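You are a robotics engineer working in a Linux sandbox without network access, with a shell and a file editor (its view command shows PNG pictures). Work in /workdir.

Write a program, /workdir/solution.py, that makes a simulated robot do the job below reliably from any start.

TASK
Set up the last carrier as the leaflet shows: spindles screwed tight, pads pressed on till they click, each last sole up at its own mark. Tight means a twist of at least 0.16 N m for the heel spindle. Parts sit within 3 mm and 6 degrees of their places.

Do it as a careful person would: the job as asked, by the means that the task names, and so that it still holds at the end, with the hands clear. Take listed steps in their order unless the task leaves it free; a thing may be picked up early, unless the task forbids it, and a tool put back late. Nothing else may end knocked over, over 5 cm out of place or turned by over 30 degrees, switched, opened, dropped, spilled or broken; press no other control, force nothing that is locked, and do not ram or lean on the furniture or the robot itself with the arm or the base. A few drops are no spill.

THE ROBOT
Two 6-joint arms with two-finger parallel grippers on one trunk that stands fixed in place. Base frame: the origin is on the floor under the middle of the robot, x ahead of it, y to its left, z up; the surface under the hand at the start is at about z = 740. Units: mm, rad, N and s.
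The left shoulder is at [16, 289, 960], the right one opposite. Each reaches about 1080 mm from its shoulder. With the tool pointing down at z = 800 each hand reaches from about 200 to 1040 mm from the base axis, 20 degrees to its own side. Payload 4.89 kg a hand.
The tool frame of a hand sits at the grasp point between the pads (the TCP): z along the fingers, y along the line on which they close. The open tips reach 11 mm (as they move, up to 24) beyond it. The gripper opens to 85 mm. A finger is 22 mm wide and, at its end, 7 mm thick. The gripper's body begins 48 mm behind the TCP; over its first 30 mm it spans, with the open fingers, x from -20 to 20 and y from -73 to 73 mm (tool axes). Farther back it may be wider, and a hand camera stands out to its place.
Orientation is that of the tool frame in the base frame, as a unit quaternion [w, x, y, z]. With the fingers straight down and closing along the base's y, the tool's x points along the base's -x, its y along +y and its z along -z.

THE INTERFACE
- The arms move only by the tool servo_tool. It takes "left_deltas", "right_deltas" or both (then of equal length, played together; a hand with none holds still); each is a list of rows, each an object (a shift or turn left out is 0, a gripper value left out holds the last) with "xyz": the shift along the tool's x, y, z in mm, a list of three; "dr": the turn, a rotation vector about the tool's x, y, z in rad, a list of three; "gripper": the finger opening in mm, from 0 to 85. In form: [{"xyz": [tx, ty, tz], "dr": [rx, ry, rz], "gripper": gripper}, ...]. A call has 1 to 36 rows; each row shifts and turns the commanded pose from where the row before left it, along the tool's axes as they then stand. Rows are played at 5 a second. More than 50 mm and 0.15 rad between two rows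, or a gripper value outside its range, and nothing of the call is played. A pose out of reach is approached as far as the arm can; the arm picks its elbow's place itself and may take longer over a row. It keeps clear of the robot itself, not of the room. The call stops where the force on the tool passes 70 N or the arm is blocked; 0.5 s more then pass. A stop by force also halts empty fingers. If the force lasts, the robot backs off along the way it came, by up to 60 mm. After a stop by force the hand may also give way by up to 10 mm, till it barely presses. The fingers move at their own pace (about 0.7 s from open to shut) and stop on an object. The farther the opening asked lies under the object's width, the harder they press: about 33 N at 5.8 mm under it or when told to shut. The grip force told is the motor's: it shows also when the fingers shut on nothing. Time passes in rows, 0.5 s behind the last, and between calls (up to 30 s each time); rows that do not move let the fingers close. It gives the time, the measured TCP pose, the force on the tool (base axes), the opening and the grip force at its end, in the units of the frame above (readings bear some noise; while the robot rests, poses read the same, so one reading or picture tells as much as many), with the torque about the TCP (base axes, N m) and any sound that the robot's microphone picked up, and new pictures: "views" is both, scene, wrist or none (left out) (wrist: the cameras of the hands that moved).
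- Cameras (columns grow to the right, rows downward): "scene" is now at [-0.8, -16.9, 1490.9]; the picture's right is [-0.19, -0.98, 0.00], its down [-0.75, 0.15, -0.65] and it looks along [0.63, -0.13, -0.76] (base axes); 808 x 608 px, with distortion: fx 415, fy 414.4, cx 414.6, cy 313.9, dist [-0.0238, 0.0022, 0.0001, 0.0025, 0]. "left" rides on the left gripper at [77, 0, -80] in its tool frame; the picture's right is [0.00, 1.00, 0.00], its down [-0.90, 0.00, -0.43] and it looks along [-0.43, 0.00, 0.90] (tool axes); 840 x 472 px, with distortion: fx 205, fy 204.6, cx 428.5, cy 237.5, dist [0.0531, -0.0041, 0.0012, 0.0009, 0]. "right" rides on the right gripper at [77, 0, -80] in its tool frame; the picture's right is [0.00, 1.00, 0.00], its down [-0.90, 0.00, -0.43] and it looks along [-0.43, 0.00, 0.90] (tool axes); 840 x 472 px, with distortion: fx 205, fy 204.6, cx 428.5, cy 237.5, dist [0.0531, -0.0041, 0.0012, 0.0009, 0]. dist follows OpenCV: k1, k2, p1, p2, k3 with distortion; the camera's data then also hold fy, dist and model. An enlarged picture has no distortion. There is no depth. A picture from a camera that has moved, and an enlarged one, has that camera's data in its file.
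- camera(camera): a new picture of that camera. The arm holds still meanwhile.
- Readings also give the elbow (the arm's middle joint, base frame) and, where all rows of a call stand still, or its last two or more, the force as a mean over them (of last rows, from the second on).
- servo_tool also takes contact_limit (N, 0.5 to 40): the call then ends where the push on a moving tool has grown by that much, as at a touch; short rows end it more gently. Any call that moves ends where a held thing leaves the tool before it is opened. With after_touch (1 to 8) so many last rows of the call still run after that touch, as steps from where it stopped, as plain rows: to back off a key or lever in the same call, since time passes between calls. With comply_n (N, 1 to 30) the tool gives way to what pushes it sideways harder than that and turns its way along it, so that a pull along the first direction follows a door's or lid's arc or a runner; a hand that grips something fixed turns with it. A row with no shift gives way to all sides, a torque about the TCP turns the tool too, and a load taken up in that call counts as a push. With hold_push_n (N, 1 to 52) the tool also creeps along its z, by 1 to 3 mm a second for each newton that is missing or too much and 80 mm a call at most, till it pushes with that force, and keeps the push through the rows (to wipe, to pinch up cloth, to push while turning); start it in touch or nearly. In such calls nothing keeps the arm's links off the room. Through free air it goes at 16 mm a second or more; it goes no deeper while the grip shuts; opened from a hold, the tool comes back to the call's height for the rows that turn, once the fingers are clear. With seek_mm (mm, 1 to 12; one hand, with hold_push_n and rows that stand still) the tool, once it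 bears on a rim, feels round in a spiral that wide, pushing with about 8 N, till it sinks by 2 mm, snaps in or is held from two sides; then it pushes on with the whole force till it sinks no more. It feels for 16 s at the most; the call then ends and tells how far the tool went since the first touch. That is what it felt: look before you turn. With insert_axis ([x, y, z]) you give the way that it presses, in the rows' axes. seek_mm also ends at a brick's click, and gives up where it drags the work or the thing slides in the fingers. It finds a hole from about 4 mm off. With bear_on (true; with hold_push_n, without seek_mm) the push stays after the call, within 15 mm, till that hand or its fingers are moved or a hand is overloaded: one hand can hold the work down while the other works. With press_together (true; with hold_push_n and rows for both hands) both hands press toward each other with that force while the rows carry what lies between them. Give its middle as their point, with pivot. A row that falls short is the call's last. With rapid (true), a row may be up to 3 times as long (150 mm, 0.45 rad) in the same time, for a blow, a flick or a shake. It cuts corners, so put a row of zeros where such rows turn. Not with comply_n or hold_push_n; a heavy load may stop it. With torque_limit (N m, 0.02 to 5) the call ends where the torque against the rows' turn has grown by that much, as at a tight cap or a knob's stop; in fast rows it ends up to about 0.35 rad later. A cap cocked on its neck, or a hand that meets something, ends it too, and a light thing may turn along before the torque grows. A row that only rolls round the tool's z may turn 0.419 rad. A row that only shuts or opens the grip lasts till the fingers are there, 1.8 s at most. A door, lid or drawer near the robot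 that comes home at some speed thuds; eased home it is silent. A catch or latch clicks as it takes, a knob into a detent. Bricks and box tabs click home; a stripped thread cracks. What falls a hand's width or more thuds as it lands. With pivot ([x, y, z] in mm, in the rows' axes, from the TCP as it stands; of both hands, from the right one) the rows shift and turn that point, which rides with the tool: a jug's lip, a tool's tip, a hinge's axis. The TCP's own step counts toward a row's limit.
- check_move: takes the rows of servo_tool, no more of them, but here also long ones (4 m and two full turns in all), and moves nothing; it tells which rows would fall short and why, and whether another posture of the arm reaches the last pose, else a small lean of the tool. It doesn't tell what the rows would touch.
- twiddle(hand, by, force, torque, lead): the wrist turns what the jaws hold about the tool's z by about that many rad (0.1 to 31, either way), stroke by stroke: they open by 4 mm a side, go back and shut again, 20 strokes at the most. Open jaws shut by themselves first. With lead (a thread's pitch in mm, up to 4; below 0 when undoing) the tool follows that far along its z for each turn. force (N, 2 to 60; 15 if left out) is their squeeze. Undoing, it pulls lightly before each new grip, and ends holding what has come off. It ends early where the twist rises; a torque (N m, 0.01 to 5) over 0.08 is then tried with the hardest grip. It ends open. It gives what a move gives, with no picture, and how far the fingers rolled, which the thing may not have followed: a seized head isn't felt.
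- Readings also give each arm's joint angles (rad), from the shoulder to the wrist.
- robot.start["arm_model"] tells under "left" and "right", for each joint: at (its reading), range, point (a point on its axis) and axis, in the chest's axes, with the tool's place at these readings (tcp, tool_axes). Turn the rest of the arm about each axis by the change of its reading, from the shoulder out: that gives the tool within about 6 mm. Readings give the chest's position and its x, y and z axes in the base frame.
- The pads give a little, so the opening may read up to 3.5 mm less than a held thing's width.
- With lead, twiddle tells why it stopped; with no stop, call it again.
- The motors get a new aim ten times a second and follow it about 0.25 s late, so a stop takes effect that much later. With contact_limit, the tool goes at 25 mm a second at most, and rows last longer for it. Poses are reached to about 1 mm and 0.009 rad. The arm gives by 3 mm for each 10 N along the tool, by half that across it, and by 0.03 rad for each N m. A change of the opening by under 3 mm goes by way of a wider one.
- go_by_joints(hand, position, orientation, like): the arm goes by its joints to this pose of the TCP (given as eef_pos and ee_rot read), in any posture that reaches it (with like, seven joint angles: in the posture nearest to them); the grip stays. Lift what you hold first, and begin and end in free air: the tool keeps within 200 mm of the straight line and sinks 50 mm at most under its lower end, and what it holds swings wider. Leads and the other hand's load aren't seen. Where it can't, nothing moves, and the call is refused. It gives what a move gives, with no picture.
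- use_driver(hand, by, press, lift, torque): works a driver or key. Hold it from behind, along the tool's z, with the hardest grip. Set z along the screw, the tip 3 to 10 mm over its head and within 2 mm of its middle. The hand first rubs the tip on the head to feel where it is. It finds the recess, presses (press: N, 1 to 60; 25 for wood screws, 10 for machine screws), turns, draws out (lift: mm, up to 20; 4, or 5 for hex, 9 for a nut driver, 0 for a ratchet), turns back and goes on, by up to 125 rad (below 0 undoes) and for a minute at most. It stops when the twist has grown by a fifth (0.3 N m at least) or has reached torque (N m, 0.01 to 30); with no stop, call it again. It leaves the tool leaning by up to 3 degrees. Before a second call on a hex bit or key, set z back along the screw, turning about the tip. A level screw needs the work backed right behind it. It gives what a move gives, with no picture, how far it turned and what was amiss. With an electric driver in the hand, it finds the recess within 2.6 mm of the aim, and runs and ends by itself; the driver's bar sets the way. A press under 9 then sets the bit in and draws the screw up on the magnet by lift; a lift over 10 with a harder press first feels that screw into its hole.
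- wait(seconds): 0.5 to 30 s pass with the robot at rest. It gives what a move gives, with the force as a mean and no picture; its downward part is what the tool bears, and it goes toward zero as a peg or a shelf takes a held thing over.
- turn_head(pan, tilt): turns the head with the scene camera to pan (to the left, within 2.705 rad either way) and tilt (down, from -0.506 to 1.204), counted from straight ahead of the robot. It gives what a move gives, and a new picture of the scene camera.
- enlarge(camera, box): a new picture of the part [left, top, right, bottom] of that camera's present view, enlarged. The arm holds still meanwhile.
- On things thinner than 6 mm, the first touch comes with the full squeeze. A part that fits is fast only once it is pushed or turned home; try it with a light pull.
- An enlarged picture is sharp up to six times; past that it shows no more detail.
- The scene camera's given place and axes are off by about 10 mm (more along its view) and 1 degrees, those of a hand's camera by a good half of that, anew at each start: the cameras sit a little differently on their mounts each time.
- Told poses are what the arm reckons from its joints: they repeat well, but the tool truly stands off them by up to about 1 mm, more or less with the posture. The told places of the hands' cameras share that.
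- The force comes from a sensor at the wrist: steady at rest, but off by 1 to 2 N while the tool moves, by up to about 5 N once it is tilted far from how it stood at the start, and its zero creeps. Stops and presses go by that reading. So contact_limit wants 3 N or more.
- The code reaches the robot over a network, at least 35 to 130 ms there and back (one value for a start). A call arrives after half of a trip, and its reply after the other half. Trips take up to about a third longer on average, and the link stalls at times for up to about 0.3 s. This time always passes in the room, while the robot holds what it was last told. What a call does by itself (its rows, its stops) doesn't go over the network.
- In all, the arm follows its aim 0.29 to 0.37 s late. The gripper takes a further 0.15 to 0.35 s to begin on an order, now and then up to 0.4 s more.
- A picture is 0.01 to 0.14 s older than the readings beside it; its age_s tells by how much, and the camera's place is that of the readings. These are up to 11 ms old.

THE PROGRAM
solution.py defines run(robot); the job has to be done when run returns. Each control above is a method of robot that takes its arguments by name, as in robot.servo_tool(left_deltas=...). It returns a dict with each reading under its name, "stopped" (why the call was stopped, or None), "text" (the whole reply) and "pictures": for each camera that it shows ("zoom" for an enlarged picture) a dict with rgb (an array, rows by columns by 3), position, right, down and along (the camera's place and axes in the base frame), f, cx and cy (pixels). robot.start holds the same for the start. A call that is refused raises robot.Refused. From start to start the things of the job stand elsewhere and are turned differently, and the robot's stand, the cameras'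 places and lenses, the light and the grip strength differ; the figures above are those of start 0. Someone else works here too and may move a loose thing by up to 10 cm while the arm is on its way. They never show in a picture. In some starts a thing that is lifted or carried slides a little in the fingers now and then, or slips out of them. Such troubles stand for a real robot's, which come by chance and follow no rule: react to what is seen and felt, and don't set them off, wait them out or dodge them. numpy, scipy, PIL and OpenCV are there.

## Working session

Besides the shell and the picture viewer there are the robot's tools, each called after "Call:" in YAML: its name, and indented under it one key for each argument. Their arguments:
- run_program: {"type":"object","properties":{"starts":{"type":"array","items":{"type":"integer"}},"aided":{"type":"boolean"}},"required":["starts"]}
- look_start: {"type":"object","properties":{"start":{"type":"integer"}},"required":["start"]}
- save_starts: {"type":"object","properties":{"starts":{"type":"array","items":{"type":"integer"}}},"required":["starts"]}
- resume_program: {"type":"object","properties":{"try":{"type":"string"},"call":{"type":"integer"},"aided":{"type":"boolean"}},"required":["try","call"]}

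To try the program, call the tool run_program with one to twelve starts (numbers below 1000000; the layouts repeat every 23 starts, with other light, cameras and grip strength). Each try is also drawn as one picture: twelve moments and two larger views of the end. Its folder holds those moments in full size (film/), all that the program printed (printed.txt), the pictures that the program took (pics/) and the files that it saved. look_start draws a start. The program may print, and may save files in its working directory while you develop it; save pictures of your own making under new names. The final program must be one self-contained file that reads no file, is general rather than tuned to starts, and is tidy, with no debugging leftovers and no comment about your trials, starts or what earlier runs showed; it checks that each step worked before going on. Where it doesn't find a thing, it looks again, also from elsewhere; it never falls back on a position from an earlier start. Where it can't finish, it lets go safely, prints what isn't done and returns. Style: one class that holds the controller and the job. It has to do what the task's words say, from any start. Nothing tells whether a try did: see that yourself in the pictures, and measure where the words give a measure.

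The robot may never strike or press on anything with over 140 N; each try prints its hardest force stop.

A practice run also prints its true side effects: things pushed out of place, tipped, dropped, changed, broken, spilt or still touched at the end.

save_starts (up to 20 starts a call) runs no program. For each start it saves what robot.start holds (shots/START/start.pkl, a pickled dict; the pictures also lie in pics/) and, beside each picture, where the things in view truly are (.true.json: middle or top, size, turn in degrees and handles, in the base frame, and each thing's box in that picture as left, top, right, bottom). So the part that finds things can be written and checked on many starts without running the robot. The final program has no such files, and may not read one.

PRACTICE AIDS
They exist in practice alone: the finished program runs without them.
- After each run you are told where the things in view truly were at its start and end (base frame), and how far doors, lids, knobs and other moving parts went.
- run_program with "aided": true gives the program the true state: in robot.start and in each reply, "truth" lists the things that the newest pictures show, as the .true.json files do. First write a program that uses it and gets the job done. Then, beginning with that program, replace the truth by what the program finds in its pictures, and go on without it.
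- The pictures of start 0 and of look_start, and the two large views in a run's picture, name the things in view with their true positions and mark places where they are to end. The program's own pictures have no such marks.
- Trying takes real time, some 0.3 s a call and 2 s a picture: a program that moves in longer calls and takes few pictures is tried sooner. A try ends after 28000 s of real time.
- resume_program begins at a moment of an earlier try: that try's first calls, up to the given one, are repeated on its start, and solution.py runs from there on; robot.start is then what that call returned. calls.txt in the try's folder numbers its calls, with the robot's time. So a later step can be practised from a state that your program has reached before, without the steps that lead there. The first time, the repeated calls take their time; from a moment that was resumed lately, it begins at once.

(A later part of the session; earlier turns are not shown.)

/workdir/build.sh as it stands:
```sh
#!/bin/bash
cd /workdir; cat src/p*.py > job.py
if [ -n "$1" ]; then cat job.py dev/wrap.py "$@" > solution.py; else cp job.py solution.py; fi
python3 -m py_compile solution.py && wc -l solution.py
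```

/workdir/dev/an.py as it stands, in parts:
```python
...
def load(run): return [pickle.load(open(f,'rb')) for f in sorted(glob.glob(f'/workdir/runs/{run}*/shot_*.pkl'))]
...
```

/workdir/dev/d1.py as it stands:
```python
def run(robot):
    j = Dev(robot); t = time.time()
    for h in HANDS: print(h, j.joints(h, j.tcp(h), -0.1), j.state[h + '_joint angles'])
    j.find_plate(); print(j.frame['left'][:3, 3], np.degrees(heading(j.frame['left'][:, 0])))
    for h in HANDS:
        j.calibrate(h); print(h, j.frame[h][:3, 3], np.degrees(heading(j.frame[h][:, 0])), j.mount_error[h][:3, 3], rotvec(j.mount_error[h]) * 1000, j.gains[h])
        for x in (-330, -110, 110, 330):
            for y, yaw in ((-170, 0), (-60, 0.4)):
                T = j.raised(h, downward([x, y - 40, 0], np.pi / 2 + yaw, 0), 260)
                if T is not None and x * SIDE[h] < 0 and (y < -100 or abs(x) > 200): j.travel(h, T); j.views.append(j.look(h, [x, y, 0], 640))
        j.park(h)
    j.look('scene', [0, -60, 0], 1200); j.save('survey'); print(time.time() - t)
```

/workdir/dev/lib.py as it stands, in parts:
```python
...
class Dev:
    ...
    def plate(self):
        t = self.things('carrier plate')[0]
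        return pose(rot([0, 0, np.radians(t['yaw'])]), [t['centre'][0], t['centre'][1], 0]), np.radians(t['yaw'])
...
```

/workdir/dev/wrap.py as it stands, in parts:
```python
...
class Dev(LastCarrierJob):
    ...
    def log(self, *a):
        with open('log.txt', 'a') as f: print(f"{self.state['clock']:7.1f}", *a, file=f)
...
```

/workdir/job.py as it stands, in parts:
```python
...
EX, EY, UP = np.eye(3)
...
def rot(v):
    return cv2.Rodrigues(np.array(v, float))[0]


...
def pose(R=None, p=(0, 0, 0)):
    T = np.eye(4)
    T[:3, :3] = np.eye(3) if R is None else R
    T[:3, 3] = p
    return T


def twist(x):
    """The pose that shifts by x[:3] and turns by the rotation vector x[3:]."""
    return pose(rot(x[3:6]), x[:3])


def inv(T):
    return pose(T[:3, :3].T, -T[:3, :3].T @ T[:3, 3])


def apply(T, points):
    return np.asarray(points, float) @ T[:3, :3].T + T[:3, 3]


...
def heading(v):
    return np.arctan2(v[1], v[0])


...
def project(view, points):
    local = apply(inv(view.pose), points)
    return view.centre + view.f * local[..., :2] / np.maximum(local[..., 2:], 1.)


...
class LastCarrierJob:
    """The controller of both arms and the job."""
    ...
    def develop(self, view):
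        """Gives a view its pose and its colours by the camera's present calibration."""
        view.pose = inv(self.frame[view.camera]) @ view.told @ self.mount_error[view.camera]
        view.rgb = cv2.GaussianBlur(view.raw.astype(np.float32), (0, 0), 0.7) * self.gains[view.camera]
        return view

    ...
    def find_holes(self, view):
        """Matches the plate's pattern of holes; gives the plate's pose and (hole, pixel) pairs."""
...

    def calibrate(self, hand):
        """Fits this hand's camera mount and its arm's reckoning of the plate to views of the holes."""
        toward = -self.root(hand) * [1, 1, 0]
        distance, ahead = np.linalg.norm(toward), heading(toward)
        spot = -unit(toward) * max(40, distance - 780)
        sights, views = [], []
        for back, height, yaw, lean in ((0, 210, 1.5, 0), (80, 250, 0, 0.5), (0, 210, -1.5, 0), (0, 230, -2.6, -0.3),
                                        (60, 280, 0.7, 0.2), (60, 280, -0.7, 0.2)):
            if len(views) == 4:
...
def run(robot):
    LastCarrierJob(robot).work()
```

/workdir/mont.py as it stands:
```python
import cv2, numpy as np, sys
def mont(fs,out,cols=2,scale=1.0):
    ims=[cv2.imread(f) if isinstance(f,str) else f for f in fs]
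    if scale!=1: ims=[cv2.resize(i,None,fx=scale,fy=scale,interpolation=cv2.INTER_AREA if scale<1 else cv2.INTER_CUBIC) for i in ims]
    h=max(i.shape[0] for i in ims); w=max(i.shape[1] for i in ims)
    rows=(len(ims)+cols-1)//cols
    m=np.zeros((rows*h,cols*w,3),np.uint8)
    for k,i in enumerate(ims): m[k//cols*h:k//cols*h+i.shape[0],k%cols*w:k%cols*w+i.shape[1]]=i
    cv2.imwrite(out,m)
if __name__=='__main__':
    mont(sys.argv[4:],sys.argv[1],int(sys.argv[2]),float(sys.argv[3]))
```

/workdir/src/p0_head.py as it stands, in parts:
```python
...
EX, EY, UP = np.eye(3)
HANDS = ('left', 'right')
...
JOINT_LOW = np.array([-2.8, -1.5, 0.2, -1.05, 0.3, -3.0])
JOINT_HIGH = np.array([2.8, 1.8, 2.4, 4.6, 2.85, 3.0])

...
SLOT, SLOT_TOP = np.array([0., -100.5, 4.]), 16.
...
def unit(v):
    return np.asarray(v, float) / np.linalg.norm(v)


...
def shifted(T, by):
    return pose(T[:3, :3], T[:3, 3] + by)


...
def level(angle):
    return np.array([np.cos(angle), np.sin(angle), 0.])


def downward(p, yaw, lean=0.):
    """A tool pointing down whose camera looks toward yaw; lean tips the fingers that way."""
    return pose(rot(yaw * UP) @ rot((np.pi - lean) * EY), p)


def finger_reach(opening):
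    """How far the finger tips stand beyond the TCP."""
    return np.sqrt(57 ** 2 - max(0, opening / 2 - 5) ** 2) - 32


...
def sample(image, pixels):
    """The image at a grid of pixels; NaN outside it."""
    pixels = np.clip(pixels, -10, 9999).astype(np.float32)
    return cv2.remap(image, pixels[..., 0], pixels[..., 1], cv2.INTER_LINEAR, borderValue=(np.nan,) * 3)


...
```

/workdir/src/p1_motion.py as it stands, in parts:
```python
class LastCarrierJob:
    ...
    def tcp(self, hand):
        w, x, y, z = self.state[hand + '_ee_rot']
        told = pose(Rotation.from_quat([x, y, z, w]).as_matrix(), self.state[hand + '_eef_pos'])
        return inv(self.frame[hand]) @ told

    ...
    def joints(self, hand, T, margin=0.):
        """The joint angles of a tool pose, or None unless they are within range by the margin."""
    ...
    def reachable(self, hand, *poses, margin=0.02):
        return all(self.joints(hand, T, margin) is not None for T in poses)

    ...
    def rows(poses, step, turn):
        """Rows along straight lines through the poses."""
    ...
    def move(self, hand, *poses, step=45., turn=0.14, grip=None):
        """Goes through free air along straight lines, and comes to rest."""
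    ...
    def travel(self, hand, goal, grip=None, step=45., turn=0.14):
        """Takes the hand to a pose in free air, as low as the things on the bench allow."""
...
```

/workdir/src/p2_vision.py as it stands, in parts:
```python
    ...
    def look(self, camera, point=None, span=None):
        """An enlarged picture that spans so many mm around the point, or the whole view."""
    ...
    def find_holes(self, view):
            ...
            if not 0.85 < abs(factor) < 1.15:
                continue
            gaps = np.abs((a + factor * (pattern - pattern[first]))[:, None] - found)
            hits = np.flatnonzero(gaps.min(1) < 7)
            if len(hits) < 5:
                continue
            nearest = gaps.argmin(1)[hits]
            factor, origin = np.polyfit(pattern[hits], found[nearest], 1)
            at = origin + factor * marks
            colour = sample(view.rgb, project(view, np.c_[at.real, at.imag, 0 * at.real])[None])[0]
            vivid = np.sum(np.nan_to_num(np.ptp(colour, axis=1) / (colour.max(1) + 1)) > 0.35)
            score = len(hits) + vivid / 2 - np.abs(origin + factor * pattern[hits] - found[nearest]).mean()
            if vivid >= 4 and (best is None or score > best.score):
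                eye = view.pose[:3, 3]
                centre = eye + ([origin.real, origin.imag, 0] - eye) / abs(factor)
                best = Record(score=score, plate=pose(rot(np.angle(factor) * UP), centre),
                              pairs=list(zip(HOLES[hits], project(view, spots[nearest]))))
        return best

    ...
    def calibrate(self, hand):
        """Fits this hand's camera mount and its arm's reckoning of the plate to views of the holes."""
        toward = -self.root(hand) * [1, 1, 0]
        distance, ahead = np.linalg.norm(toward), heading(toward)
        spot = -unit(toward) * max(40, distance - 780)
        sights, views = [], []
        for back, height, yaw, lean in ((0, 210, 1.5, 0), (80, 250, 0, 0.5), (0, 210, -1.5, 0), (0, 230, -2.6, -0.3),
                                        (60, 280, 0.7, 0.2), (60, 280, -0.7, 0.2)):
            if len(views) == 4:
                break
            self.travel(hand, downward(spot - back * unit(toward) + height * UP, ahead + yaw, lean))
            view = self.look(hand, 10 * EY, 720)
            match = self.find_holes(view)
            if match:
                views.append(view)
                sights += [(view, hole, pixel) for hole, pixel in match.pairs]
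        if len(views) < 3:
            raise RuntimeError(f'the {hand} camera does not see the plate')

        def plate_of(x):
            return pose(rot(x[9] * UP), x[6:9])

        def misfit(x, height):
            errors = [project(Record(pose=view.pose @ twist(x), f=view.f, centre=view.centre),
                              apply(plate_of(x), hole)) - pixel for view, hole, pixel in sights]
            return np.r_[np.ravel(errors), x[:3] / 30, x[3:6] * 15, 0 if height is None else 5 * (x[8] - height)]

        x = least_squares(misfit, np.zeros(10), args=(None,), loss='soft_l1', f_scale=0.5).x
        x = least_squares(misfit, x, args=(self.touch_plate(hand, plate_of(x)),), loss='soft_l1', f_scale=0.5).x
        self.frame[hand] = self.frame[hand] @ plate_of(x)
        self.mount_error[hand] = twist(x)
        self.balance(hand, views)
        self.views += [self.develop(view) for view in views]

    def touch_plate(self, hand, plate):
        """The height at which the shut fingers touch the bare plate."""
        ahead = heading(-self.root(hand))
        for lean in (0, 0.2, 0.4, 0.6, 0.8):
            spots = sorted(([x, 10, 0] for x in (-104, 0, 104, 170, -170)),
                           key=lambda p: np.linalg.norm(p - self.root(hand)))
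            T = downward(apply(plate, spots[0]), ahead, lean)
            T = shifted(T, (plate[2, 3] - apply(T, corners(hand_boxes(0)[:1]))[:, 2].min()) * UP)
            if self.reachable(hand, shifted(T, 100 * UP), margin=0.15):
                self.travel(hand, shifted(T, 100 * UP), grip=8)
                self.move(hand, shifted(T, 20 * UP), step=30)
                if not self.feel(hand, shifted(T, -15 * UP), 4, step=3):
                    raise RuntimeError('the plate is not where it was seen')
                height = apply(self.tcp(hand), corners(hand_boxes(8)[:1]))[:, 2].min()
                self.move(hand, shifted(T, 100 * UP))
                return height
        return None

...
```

```bash
cd /workdir && cat > dev/u.py <<'E'
import sys, glob, pickle; sys.path[:0]=['/workdir']
from job import *
from mont import mont
np.set_printoptions(precision=2, suppress=True, linewidth=170)
def bgr(a): return np.ascontiguousarray(np.clip(a,0,255).astype(np.uint8)[...,::-1])
def fake(n=2):
    class R: start=pickle.load(open(f'/workdir/shots/{n}/start.pkl','rb'))
    return LastCarrierJob(R)
def views(run,who=''):
    out=[]
    for f in sorted(glob.glob(f'/workdir/runs/{run}/view_*.pkl')):
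        v=Record(**pickle.load(open(f,'rb')))
        if who not in v.who: continue
        v.raw=cv2.imdecode(v.raw,1); v.rgb=cv2.GaussianBlur(v.raw.astype(np.float32),(0,0),0.7)*v.gains; v.n=int(f[-8:-4]); v.run=run; out.append(v)
    return out
def state(run,name):
    j=fake(int(run.split('start')[1])%23 if int(run.split('start')[1])%23<12 else 2); vars(j).update(pickle.load(open(f'/workdir/runs/{run}/state_{name}.pkl','rb'))[1])
    for v in j.views: j.develop(v)
    return j
def dots(im,uv,c=(0,0,255),r=1):
    for u in np.reshape(uv,(-1,2)):
        if np.abs(u).max()<5000: cv2.circle(im,(int(round(u[0]*8)),int(round(u[1]*8))),r*8,c,1,cv2.LINE_AA,3)
    return im
def truthT(v,name):
    return [(t,apply(inv(v.frame),t['centre'])) for t in v.truth if name in t['name']]
E
cat > dev/t1.py <<'E'
from u import *
j=fake(); ims=[]
for r in ('011_start9','011_start0','011_start3'):
    for v in views(r,'calibrate')[:4]:
        m=j.find_holes(v); im=bgr(v.rgb); print(r,v.n,m and (len(m.pairs),m.plate[:3,3],np.degrees(heading(m.plate[:,0])).round(2)))
        if m:
            for h,p in m.pairs: dots(im,p,r=9); cv2.putText(im,f'{h[0]:.0f}',(int(p[0])+10,int(p[1])),0,0.5,(0,0,255))
        ims.append(im)
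mont(ims,'/workdir/pics/m1.png',4,0.56)
E
cd dev; python3 t1.py; cut -c1-200 ../runs/011_start9/log.txt
```

```text
011_start9 7 (5, array([-2.23, -0.71, -9.31]), np.float64(0.22))
011_start9 9 (8, array([-2.81,  6.17, -9.23]), np.float64(0.33))
011_start9 11 (7, array([  0.18,   6.64, -10.19]), np.float64(0.18))
011_start9 13 (8, array([ 2.67,  5.33, -9.9 ]), np.float64(0.22))
011_start0 7 (5, array([-95.24,  15.1 ,  14.32]), np.float64(-0.5))
011_start0 9 (8, array([ 8.51,  2.  , 10.47]), np.float64(-0.75))
011_start0 11 (5, array([104.28,   1.67,  15.82]), np.float64(-0.7))
011_start0 13 (7, array([-2.36,  7.72, 17.43]), np.float64(-0.7))
011_start3 7 (6, array([ 7.15, 15.67,  1.29]), np.float64(0.05))
011_start3 9 (8, array([ 6.74,  7.4 , -0.94]), np.float64(-0.05))
011_start3 11 (5, array([105.33,   9.98,   2.09]), np.float64(-0.1))
011_start3 13 (7, array([ 1.66, 12.33,  3.07]), np.float64(-0.07))
    1.7 1 find_plate/plate_views/move l 5  [604.3 206.9 360. ] F [-0.5  0.   0.6] Mz 0.01 w 85.1 0.0
    5.2 2 park/travel/move l 14  [379.5 599.6 359.5] F [-0.4  0.6 -0.1] Mz 0.01 w 85.1 0.1
    6.7 3 find_plate/plate_views/move r 4  [ 674.3 -340.7  360.1] F [-0.3 -0.2  0.3] Mz -0.02 w 85.1 0.0
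    9.8 4 park/travel/move r 12  [ 379.8 -600.3  359.1] F [-0.2 -0.2 -0.4] Mz 0.0 w 85.1 0.2
    9.8 5 look scene find_plate/plate_views
   15.2 6 calibrate/travel/move l 22  [  4.43 -61.54 210.2 ] F [ 0.4  0.3 -0.3] Mz -0.01 w 85.1 0.1
   15.2 7 look left run/calibrate
   18.9 8 calibrate/travel/move l 14  [  16.46 -142.58  249.9 ] F [ 0.3 -0.8 -0.2] Mz -0.01 w 85.1 0.0
   18.9 9 look left run/calibrate
   22.6 10 calibrate/travel/move l 14  [  6.61 -63.32 209.9 ] F [-0.1 -0.2  0. ] Mz 0.0 w 85.1 0.2
   22.6 11 look left run/calibrate
   25.7 12 calibrate/travel/move l 11  [  7.46 -62.76 230.7 ] F [-0.   0.1 -0.2] Mz 0.01 w 85.1 0.0
   25.7 13 look left run/calibrate
   31.5 14 touch_plate/travel/move l 22  [ 82.49 -26.72  66.3 ] F [-0.1 -0.  -0.1] Mz 0.01 w 8.0 0.0
   32.8 15 calibrate/touch_plate/move l 5  [ 82.49 -26.72  19.5 ] F [-0.  -0.6  1. ] Mz 0.01 w 8.0 0.1 stops so far: 1, the hardest at 70 N stopped in row 4 (left hand): the force on the tool passed i
```

View /workdir/pics/m1.png

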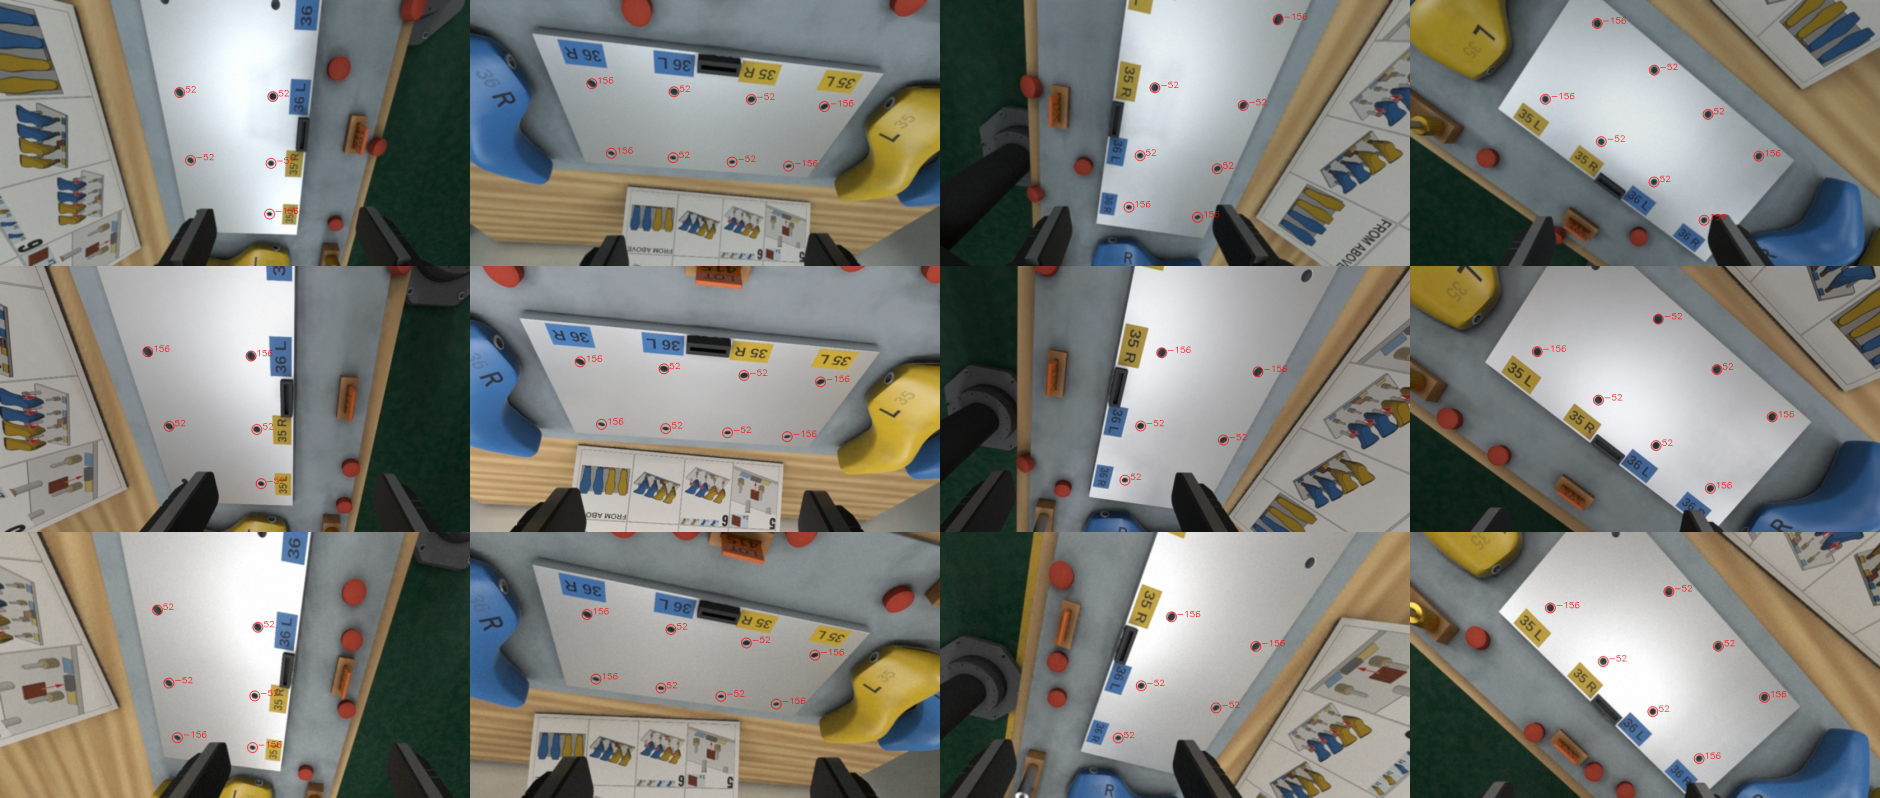

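```bash
cd /workdir/dev && cat > t2.py <<'E'
from u import *
j=fake()
for r in ('011_start9',):
    sights=[(v,h,p) for v in views(r,'calibrate')[:4] for h,p in j.find_holes(v).pairs]; F=sights[0][0].frame
    def plate_of(x): return pose(rot(x[9] * UP), x[6:9])
    def misfit(x, height):
            errors = [project(Record(pose=view.pose @ twist(x), f=view.f, centre=view.centre),
                              apply(plate_of(x), hole)) - pixel for view, hole, pixel in sights]
            return np.r_[np.ravel(errors), x[:3] / 30, x[3:6] * 15, 0 if height is None else 5 * (x[8] - height)]
    for kw in (dict(loss='soft_l1', f_scale=0.5),dict(),dict(loss='soft_l1', f_scale=0.5,x_scale='jac')):
        s=least_squares(misfit, np.zeros(10), args=(None,), **kw); print(s.x[:3],s.x[3:6]*1000,apply(F,s.x[6:9]),s.fun.std(),s.nfev,s.status)
E
python3 t2.py
```

```text
[-4.17 -1.21 -4.46] [-4.42 -0.65 14.09] [ 725.49 -102.85  762.13] 0.15697408820125408 22 2
[-4.13 -1.2  -4.47] [-4.42 -0.74 14.15] [ 725.48 -102.85  762.13] 0.15680648464780797 7 2
[-4.17 -1.21 -4.46] [-4.42 -0.65 14.09] [ 725.49 -102.85  762.13] 0.1569740875395956 11 2
```

```bash
cd /workdir && python3 - <<'E'
s=open('src/p2_vision.py').read()
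s=s.replace("""            at = origin + factor * marks
            colour = sample(view.rgb, project(view, np.c_[at.real, at.imag, 0 * at.real])[None])[0]
            vivid = np.sum(np.nan_to_num(np.ptp(colour, axis=1) / (colour.max(1) + 1)) > 0.35)
            score = len(hits) + vivid / 2 - np.abs(origin + factor * pattern[hits] - found[nearest]).mean()
            if vivid >= 4 and (best is None or score > best.score):
""","""            at = origin + factor * np.r_[marks, SLOT @ [1, 1j, 0] + np.array([-8, 0, 8])]
            colour = sample(view.rgb, project(view, np.c_[at.real, at.imag, 0 * at.real])[None])[0]
            bright = colour.max(1) + 1
            vivid = np.ptp(colour[:-3], axis=1) > 0.35 * bright[:-3]
            if vivid.sum() < 4 or np.median(bright[-3:]) > 0.55 * np.median(bright[:-3][vivid]):
                continue
            score = len(hits) + vivid.sum() / 2 - np.abs(origin + factor * pattern[hits] - found[nearest]).mean()
            if best is None or score > best.score:
""")
s=s.replace("""        for back, height, yaw, lean in ((0, 210, 1.5, 0), (80, 250, 0, 0.5), (0, 210, -1.5, 0), (0, 230, -2.6, -0.3),
                                        (60, 280, 0.7, 0.2), (60, 280, -0.7, 0.2)):
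            if len(views) == 4:
                break
            self.travel(hand, downward(spot - back * unit(toward) + height * UP, ahead + yaw, lean))
            view = self.look(hand, 10 * EY, 720)
            match = self.find_holes(view)
            if match:
""","""        for height, yaw, lean in ((230, 1.3, 0), (230, 0, 0.4), (230, -1.3, 0), (230, -2.6, -0.3),
                                  (300, -0.7, 0), (300, 0, 0), (300, 0.7, -0.2), (280, 2.4, 0.2)):
            T = downward(spot + height * UP, ahead + yaw, lean)
            if len(views) == 4 or not self.reachable(hand, T):
                continue
            self.travel(hand, T)
            view = self.look(hand, 10 * EY, 800)
            match = self.find_holes(view)
            if match and np.linalg.norm(match.plate[:2, 3]) < 50:
""")
s=s.replace("""        x = least_squares(misfit, np.zeros(10), args=(None,), loss='soft_l1', f_scale=0.5).x
        x = least_squares(misfit, x, args=(self.touch_plate(hand, plate_of(x)),), loss='soft_l1', f_scale=0.5).x
""","""        x = least_squares(misfit, np.zeros(10), args=(None,), loss='soft_l1', f_scale=0.5).x
        if np.percentile(np.abs(misfit(x, None)), 85) > 1:
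            raise RuntimeError(f'the {hand} views of the plate do not agree')
        x = least_squares(misfit, x, args=(self.touch_plate(hand, plate_of(x)),), loss='soft_l1', f_scale=0.5).x
""")
s=s.replace("self.move(hand, shifted(T, 20 * UP), step=30)","self.move(hand, shifted(T, 25 * UP), step=30)")
open('src/p2_vision.py','w').write(s)
s=open('src/p0_head.py').read()
s=s.replace("JOINT_HIGH = np.array([2.8, 1.8, 2.4,","JOINT_HIGH = np.array([2.8, 1.8, 2.55,").replace("return np.sqrt(57 ** 2 - max(0, opening / 2 - 5) ** 2) - 32","return min(24., np.sqrt(57 ** 2 - max(0, opening / 2 - 5) ** 2) - 32)")
open('src/p0_head.py','w').write(s)
s=open('dev/d1.py').read()
s=s.replace("    for h in HANDS: print(h, j.joints(h, j.tcp(h), -0.1), j.state[h + '_joint angles'])\n","""    old = j.touch_plate
    def touch(h, P): z = old(h, P); print('vision z', P[2, 3] + j.frame[h][2, 3], 'touch', z and z + j.frame[h][2, 3]); return z
    j.touch_plate = touch
""")
s=s.replace("    j.look('scene', [0, -60, 0], 1200)","""    if j.frame['left'][1, 3] > 300:
        JOINT_HIGH[2] = 3.1; h = 'left'; A = j.tcp(h); seen = set()
        for az in (-0.8, -0.3, 0.2, 0.7, 1.2):
            for lean, yaw in ((0, 0), (0, 2.5), (-0.5, 0), (0.5, 0)):
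                out = []
                for r in range(460, 199, -20):
                    T = inv(j.frame[h]) @ downward(np.array([60, 420, 799]) + r * level(az), az + yaw, lean); q = j.joints(h, T, -0.5)
                    rep = robot.check_move(left_deltas=j.rows((A, T), 5000, 9))['text']; out.append(f"{r}:{q[2] if q is not None else 0:.2f}")
                    if rep[:30] not in seen: seen.add(rep[:30]); print(rep[:300])
                    if 'short' in rep and 'no row' not in rep.lower() and 'none' not in rep.lower(): out.append(rep[:170]); break
                j.log(az, lean, yaw, *out[-2:])
    j.look('scene', [0, -60, 0], 1200)""").replace("if T is not None and x","if T is not None and j.joints(h, T)[2] < 2.4 and x")
open('dev/d1.py','w').write(s)
E
./build.sh dev/d1.py; cd dev; python3 t1.py | cut -c1-70
```

```text
638 solution.py
011_start9 7 (5, array([-2.23, -0.71, -9.31]), np.float64(0.22))
011_start9 9 (8, array([-2.81,  6.17, -9.23]), np.float64(0.33))
011_start9 11 (7, array([  0.18,   6.64, -10.19]), np.float64(0.18))
011_start9 13 (8, array([ 2.67,  5.33, -9.9 ]), np.float64(0.22))
011_start0 7 (5, array([ 8.75, 14.19, 14.32]), np.float64(-0.5))
011_start0 9 (8, array([ 8.51,  2.  , 10.47]), np.float64(-0.75))
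011_start0 11 (6, array([ 0.08,  2.83, 16.26]), np.float64(-0.74))
011_start0 13 (7, array([-2.36,  7.72, 17.43]), np.float64(-0.7))
011_start3 7 (6, array([ 7.15, 15.67,  1.29]), np.float64(0.05))
011_start3 9 (8, array([ 6.74,  7.4 , -0.94]), np.float64(-0.05))
011_start3 11 (6, array([ 1.24, 10.04,  2.29]), np.float64(-0.08))
011_start3 13 (7, array([ 1.66, 12.33,  3.07]), np.float64(-0.07))
```

Call:
run_program:
  starts: [0,7,9,33]
  aided: true

```text
start 0: the program crashed; ended at 88 s after 44 calls; force stops 0; side effects: none; picture: runs/012_start0/film.png
truly, at the start (base frame, mm): carrier plate middle [760.0, -146.0, 763.0], turned -134.0 degrees; toe post middle [448.0, -204.0, 799.0], turned -134.0 degrees; left-foot yellow last middle [960.0, 51.0, 779.0], turned -52.0 degrees; toe post middle [406.0, -247.0, 799.0], turned -134.0 degrees; right-foot yellow last middle [476.0, -442.0, 779.0], turned -37.0 degrees; toe post middle [364.0, -290.0, 799.0], turned -134.0 degrees; left-foot blue last middle [1050.0, 144.0, 779.0], turned -52.0 degrees; toe post middle [322.0, -333.0, 799.0], turned -134.0 degrees; right-foot blue last middle [567.0, -349.0, 779.0], turned -37.0 degrees; lot tag middle [630.0, -18.0, 774.0], turned -134.0 degrees; heel spindle middle [938.0, 296.0, 800.0], turned -134.0 degrees; toe pad middle [760.0, 144.0, 757.0], turned 146.0 degrees; heel spindle middle [896.0, 253.0, 800.0], turned -134.0 degrees; toe pad middle [699.0, 83.0, 757.0], turned -12.0 degrees; heel spindle middle [854.0, 210.0, 800.0], turned -134.0 degrees; toe pad middle [488.0, -103.0, 754.0], turned -82.0 degrees
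truly, at the end (base frame, mm): carrier plate middle [760.0, -146.0, 763.0], turned -134.0 degrees; toe post middle [448.0, -204.0, 799.0], turned -134.0 degrees; left-foot yellow last middle [960.0, 51.0, 779.0], turned -52.0 degrees; toe post middle [406.0, -247.0, 799.0], turned -134.0 degrees; right-foot yellow last middle [476.0, -442.0, 779.0], turned -37.0 degrees; toe post middle [364.0, -290.0, 799.0], turned -134.0 degrees; left-foot blue last middle [1050.0, 144.0, 779.0], turned -52.0 degrees; toe post middle [322.0, -333.0, 799.0], turned -134.0 degrees; right-foot blue last middle [567.0, -349.0, 779.0], turned -37.0 degrees; lot tag middle [630.0, -18.0, 774.0], turned -134.0 degrees; heel spindle middle [938.0, 296.0, 800.0], turned -134.0 degrees; toe pad middle [760.0, 144.0, 757.0], turned 146.0 degrees; heel spindle middle [896.0, 253.0, 800.0], turned -134.0 degrees; toe pad middle [699.0, 83.0, 757.0], turned -12.0 degrees; heel spindle middle [854.0, 210.0, 800.0], turned -134.0 degrees; toe pad middle [488.0, -103.0, 754.0], turned -82.0 degrees
[ 755.28 -137.25  751.9 ] -134.28887510898332
vision z 761.5975690550421 touch 762.5405624700885
left [ 759.16 -145.28  762.51] -134.23722994470796 [5.7  0.23 6.33] [ -7.48   0.36 -11.94] [1.   1.   0.99]
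vision z 760.2267479798305 touch 763.0805869937462
right [ 759.57 -147.5   762.95] -134.41807795808498 [ 0.73  5.85 -1.56] [0.51 7.25 8.15] [1.   1.01 0.99]
Traceback (most recent call last):
  File "solution.py", line 638, in run
    j.look('scene', [0, -60, 0], 1200); j.save('survey'); print(time.time() - t)
                                        ~~~~~~^^^^^^^^^^
  File "solution.py", line 610, in save
    pickle.dump((Dev.count, d), open(f'state_{name}.pkl', 'wb')); self.log('SAVED', name, 'at call', Dev.count)
    ~~~~~~~~~~~^^^^^^^^^^^^^^^^^^^^^^^^^^^^^^^^^^^^^^^^^^^^^^^^^
AttributeError: Can't get local object 'run.<locals>.touch'

start 7: the program crashed; ended at 104 s after 238 calls; force stops 0; side effects: none; picture: runs/012_start7/film.png
truly, at the start (base frame, mm): carrier plate middle [486.0, 490.0, 763.0], turned -90.0 degrees; toe post middle [304.0, 230.0, 799.0], turned -90.0 degrees; left-foot yellow last middle [491.0, 770.0, 779.0], turned -8.0 degrees; toe post middle [304.0, 170.0, 799.0], turned -90.0 degrees; right-foot yellow last middle [491.0, 80.0, 779.0], turned 8.0 degrees; toe post middle [304.0, 110.0, 799.0], turned -90.0 degrees; left-foot blue last middle [491.0, 900.0, 779.0], turned -8.0 degrees; toe post middle [304.0, 50.0, 799.0], turned -90.0 degrees; right-foot blue last middle [491.0, 210.0, 779.0], turned 8.0 degrees; lot tag middle [304.0, 490.0, 774.0], turned -90.0 degrees; heel spindle middle [304.0, 930.0, 800.0], turned -90.0 degrees; toe pad middle [290.0, 649.0, 757.0], turned -64.0 degrees; heel spindle middle [304.0, 870.0, 800.0], turned -90.0 degrees; toe pad middle [285.0, 597.0, 757.0], turned 175.0 degrees; heel spindle middle [304.0, 810.0, 800.0], turned -90.0 degrees; toe pad middle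 [289.0, 353.0, 757.0], turned -36.0 degrees
truly, at the end (base frame, mm): carrier plate middle [487.0, 490.0, 763.0], turned -90.0 degrees; toe post middle [304.0, 230.0, 799.0], turned -90.0 degrees; left-foot yellow last middle [491.0, 770.0, 779.0], turned -8.0 degrees; toe post middle [304.0, 170.0, 799.0], turned -90.0 degrees; right-foot yellow last middle [491.0, 80.0, 779.0], turned 8.0 degrees; toe post middle [304.0, 110.0, 799.0], turned -90.0 degrees; left-foot blue last middle [491.0, 900.0, 779.0], turned -8.0 degrees; toe post middle [304.0, 50.0, 799.0], turned -90.0 degrees; right-foot blue last middle [491.0, 210.0, 779.0], turned 8.0 degrees; lot tag middle [304.0, 490.0, 774.0], turned -90.0 degrees; heel spindle middle [304.0, 930.0, 800.0], turned -90.0 degrees; toe pad middle [290.0, 649.0, 757.0], turned -64.0 degrees; heel spindle middle [304.0, 870.0, 800.0], turned -90.0 degrees; toe pad middle [285.0, 597.0, 757.0], turned 176.0 degrees; heel spindle middle [304.0, 810.0, 800.0], turned -90.0 degrees; toe pad middle [289.0, 353.0, 757.0], turned -36.0 degrees
[475.43 502.66 758.84] -88.60597584921095
vision z 761.9132121542295 touch 763.4607119594092
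left [486.41 490.56 763.41] -89.90088907382211 [-3.82  4.61 -2.16] [ 1.47  6.08 -3.42] [0.97 1.   1.03]
vision z 761.8472437626889 touch 763.7859183367484
right [485.13 490.78 763.73] -89.89782127742782 [ 2.37  3.08 -4.13] [-4.4  -9.34  1.3 ] [0.97 1.   1.03]
every row is in reach
left hand would fall short: row 1 (row 1: the arm would meet the robot's body; short by 43.0 mm and 0.105 rad; no clear posture reaches the last pose from here; it does with the tool turned by [-0.175, 0.192, 0.0] rad about the base axes)
Traceback (most recent call last):
  File "solution.py", line 638, in run
    j.look('scene', [0, -60, 0], 1200); j.save('survey'); print(time.time() - t)
                                        ~~~~~~^^^^^^^^^^
  File "solution.py", line 610, in save
    pickle.dump((Dev.count, d), open(f'state_{name}.pkl', 'wb')); self.log('SAVED', name, 'at call', Dev.count)
    ~~~~~~~~~~~^^^^^^^^^^^^^^^^^^^^^^^^^^^^^^^^^^^^^^^^^^^^^^^^^
AttributeError: Can't get local object 'run.<locals>.touch'

start 9: the program crashed; ended at 86 s after 44 calls; force stops 0; side effects: none; picture: runs/012_start9/film.png
truly, at the start (base frame, mm): carrier plate middle [726.0, -104.0, 763.0], turned -135.0 degrees; toe post middle [413.0, -158.0, 799.0], turned -135.0 degrees; left-foot yellow last middle [927.0, 91.0, 779.0], turned -53.0 degrees; toe post middle [370.0, -201.0, 799.0], turned -135.0 degrees; right-foot yellow last middle [439.0, -397.0, 779.0], turned -37.0 degrees; toe post middle [328.0, -243.0, 799.0], turned -135.0 degrees; left-foot blue last middle [1019.0, 183.0, 779.0], turned -53.0 degrees; toe post middle [286.0, -286.0, 799.0], turned -135.0 degrees; right-foot blue last middle [531.0, -305.0, 779.0], turned -37.0 degrees; lot tag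 middle [597.0, 25.0, 774.0], turned -135.0 degrees; heel spindle middle [908.0, 336.0, 800.0], turned -135.0 degrees; toe pad middle [724.0, 153.0, 757.0], turned -135.0 degrees; heel spindle middle [866.0, 294.0, 800.0], turned -135.0 degrees; toe pad middle [581.0, 70.0, 754.0], turned 107.0 degrees; heel spindle middle [823.0, 252.0, 800.0], turned -135.0 degrees; toe pad middle [561.0, -68.0, 757.0], turned 106.0 degrees
truly, at the end (base frame, mm): carrier plate middle [726.0, -104.0, 763.0], turned -135.0 degrees; toe post middle [413.0, -158.0, 799.0], turned -135.0 degrees; left-foot yellow last middle [927.0, 91.0, 779.0], turned -53.0 degrees; toe post middle [370.0, -201.0, 799.0], turned -135.0 degrees; right-foot yellow last middle [439.0, -397.0, 779.0], turned -37.0 degrees; toe post middle [328.0, -243.0, 799.0], turned -135.0 degrees; left-foot blue last middle [1019.0, 183.0, 779.0], turned -53.0 degrees; toe post middle [286.0, -286.0, 799.0], turned -135.0 degrees; right-foot blue last middle [531.0, -305.0, 779.0], turned -37.0 degrees; lot tag middle [597.0, 25.0, 774.0], turned -135.0 degrees; heel spindle middle [908.0, 336.0, 800.0], turned -135.0 degrees; toe pad middle [724.0, 153.0, 757.0], turned -135.0 degrees; heel spindle middle [866.0, 294.0, 800.0], turned -135.0 degrees; toe pad middle [581.0, 70.0, 754.0], turned 107.0 degrees; heel spindle middle [823.0, 252.0, 800.0], turned -135.0 degrees; toe pad middle [561.0, -68.0, 757.0], turned 106.0 degrees
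[ 723.57 -100.76  767.67] -134.67207024575245
vision z 762.2639088411728 touch 763.2009828245419
left [ 725.45 -102.75  763.16] -134.97002217983783 [-4.65 -0.7  -5.08] [-4.48  1.29  9.97] [1.03 0.99 0.98]
vision z 761.0820335822955 touch 763.4
right [ 724.48 -103.64  763.31] -134.9650690166492 [-2.79  3.68 -5.42] [-6.58  2.24  4.22] [1.04 1.   0.96]
Traceback (most recent call last):
  File "solution.py", line 638, in run
    j.look('scene', [0, -60, 0], 1200); j.save('survey'); print(time.time() - t)
                                        ~~~~~~^^^^^^^^^^
  File "solution.py", line 610, in save
    pickle.dump((Dev.count, d), open(f'state_{name}.pkl', 'wb')); self.log('SAVED', name, 'at call', Dev.count)
    ~~~~~~~~~~~^^^^^^^^^^^^^^^^^^^^^^^^^^^^^^^^^^^^^^^^^^^^^^^^^
AttributeError: Can't get local object 'run.<locals>.touch'

start 33: the program crashed; ended at 86 s after 44 calls; force stops 0; side effects: none; picture: runs/012_start33/film.png
truly, at the start (base frame, mm): carrier plate middle [832.0, -68.0, 763.0], turned -135.0 degrees; toe post middle [519.0, -123.0, 799.0], turned -135.0 degrees; left-foot yellow last middle [1033.0, 127.0, 779.0], turned -53.0 degrees; toe post middle [477.0, -165.0, 799.0], turned -135.0 degrees; right-foot yellow last middle [545.0, -362.0, 779.0], turned -37.0 degrees; toe post middle [434.0, -208.0, 799.0], turned -135.0 degrees; left-foot blue last middle [1125.0, 219.0, 779.0], turned -53.0 degrees; toe post middle [392.0, -250.0, 799.0], turned -135.0 degrees; right-foot blue last middle [637.0, -269.0, 779.0], turned -37.0 degrees; lot tag middle [703.0, 61.0, 774.0], turned -135.0 degrees; heel spindle middle [1014.0, 372.0, 800.0], turned -135.0 degrees; toe pad middle [776.0, 153.0, 757.0], turned -143.0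 degrees; heel spindle middle [972.0, 330.0, 800.0], turned -135.0 degrees; toe pad middle [781.0, 84.0, 757.0], turned 168.0 degrees; heel spindle middle [929.0, 287.0, 800.0], turned -135.0 degrees; toe pad middle [614.0, -36.0, 757.0], turned -51.0 degrees
truly, at the end (base frame, mm): carrier plate middle [832.0, -68.0, 763.0], turned -135.0 degrees; toe post middle [519.0, -123.0, 799.0], turned -135.0 degrees; left-foot yellow last middle [1033.0, 127.0, 779.0], turned -53.0 degrees; toe post middle [477.0, -165.0, 799.0], turned -135.0 degrees; right-foot yellow last middle [545.0, -362.0, 779.0], turned -37.0 degrees; toe post middle [434.0, -208.0, 799.0], turned -135.0 degrees; left-foot blue last middle [1125.0, 219.0, 779.0], turned -53.0 degrees; toe post middle [392.0, -250.0, 799.0], turned -135.0 degrees; right-foot blue last middle [637.0, -269.0, 779.0], turned -37.0 degrees; lot tag middle [703.0, 61.0, 774.0], turned -135.0 degrees; heel spindle middle [1014.0, 372.0, 800.0], turned -135.0 degrees; toe pad middle [776.0, 153.0, 757.0], turned -143.0 degrees; heel spindle middle [972.0, 330.0, 800.0], turned -135.0 degrees; toe pad middle [781.0, 84.0, 757.0], turned 168.0 degrees; heel spindle middle [929.0, 287.0, 800.0], turned -135.0 degrees; toe pad middle [614.0, -36.0, 757.0], turned -51.0 degrees
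[836.12 -59.79 794.84] -134.4880736651802
vision z 761.8554251791161 touch 763.1058022963483
left [831.08 -67.87 763.06] -134.91775309431566 [2.75 0.7  5.15] [ 0.35 -0.57  3.57] [0.97 1.   1.03]
vision z 760.6700404009179 touch 763.0718405947587
right [832.02 -67.67 762.99] -134.8766293308052 [-0.49  3.2  -2.52] [  2.82   5.33 -18.59] [0.97 0.99 1.05]
Traceback (most recent call last):
  File "solution.py", line 638, in run
    j.look('scene', [0, -60, 0], 1200); j.save('survey'); print(time.time() - t)
                                        ~~~~~~^^^^^^^^^^
  File "solution.py", line 610, in save
    pickle.dump((Dev.count, d), open(f'state_{name}.pkl', 'wb')); self.log('SAVED', name, 'at call', Dev.count)
    ~~~~~~~~~~~^^^^^^^^^^^^^^^^^^^^^^^^^^^^^^^^^^^^^^^^^^^^^^^^^
AttributeError: Can't get local object 'run.<locals>.touch'
```

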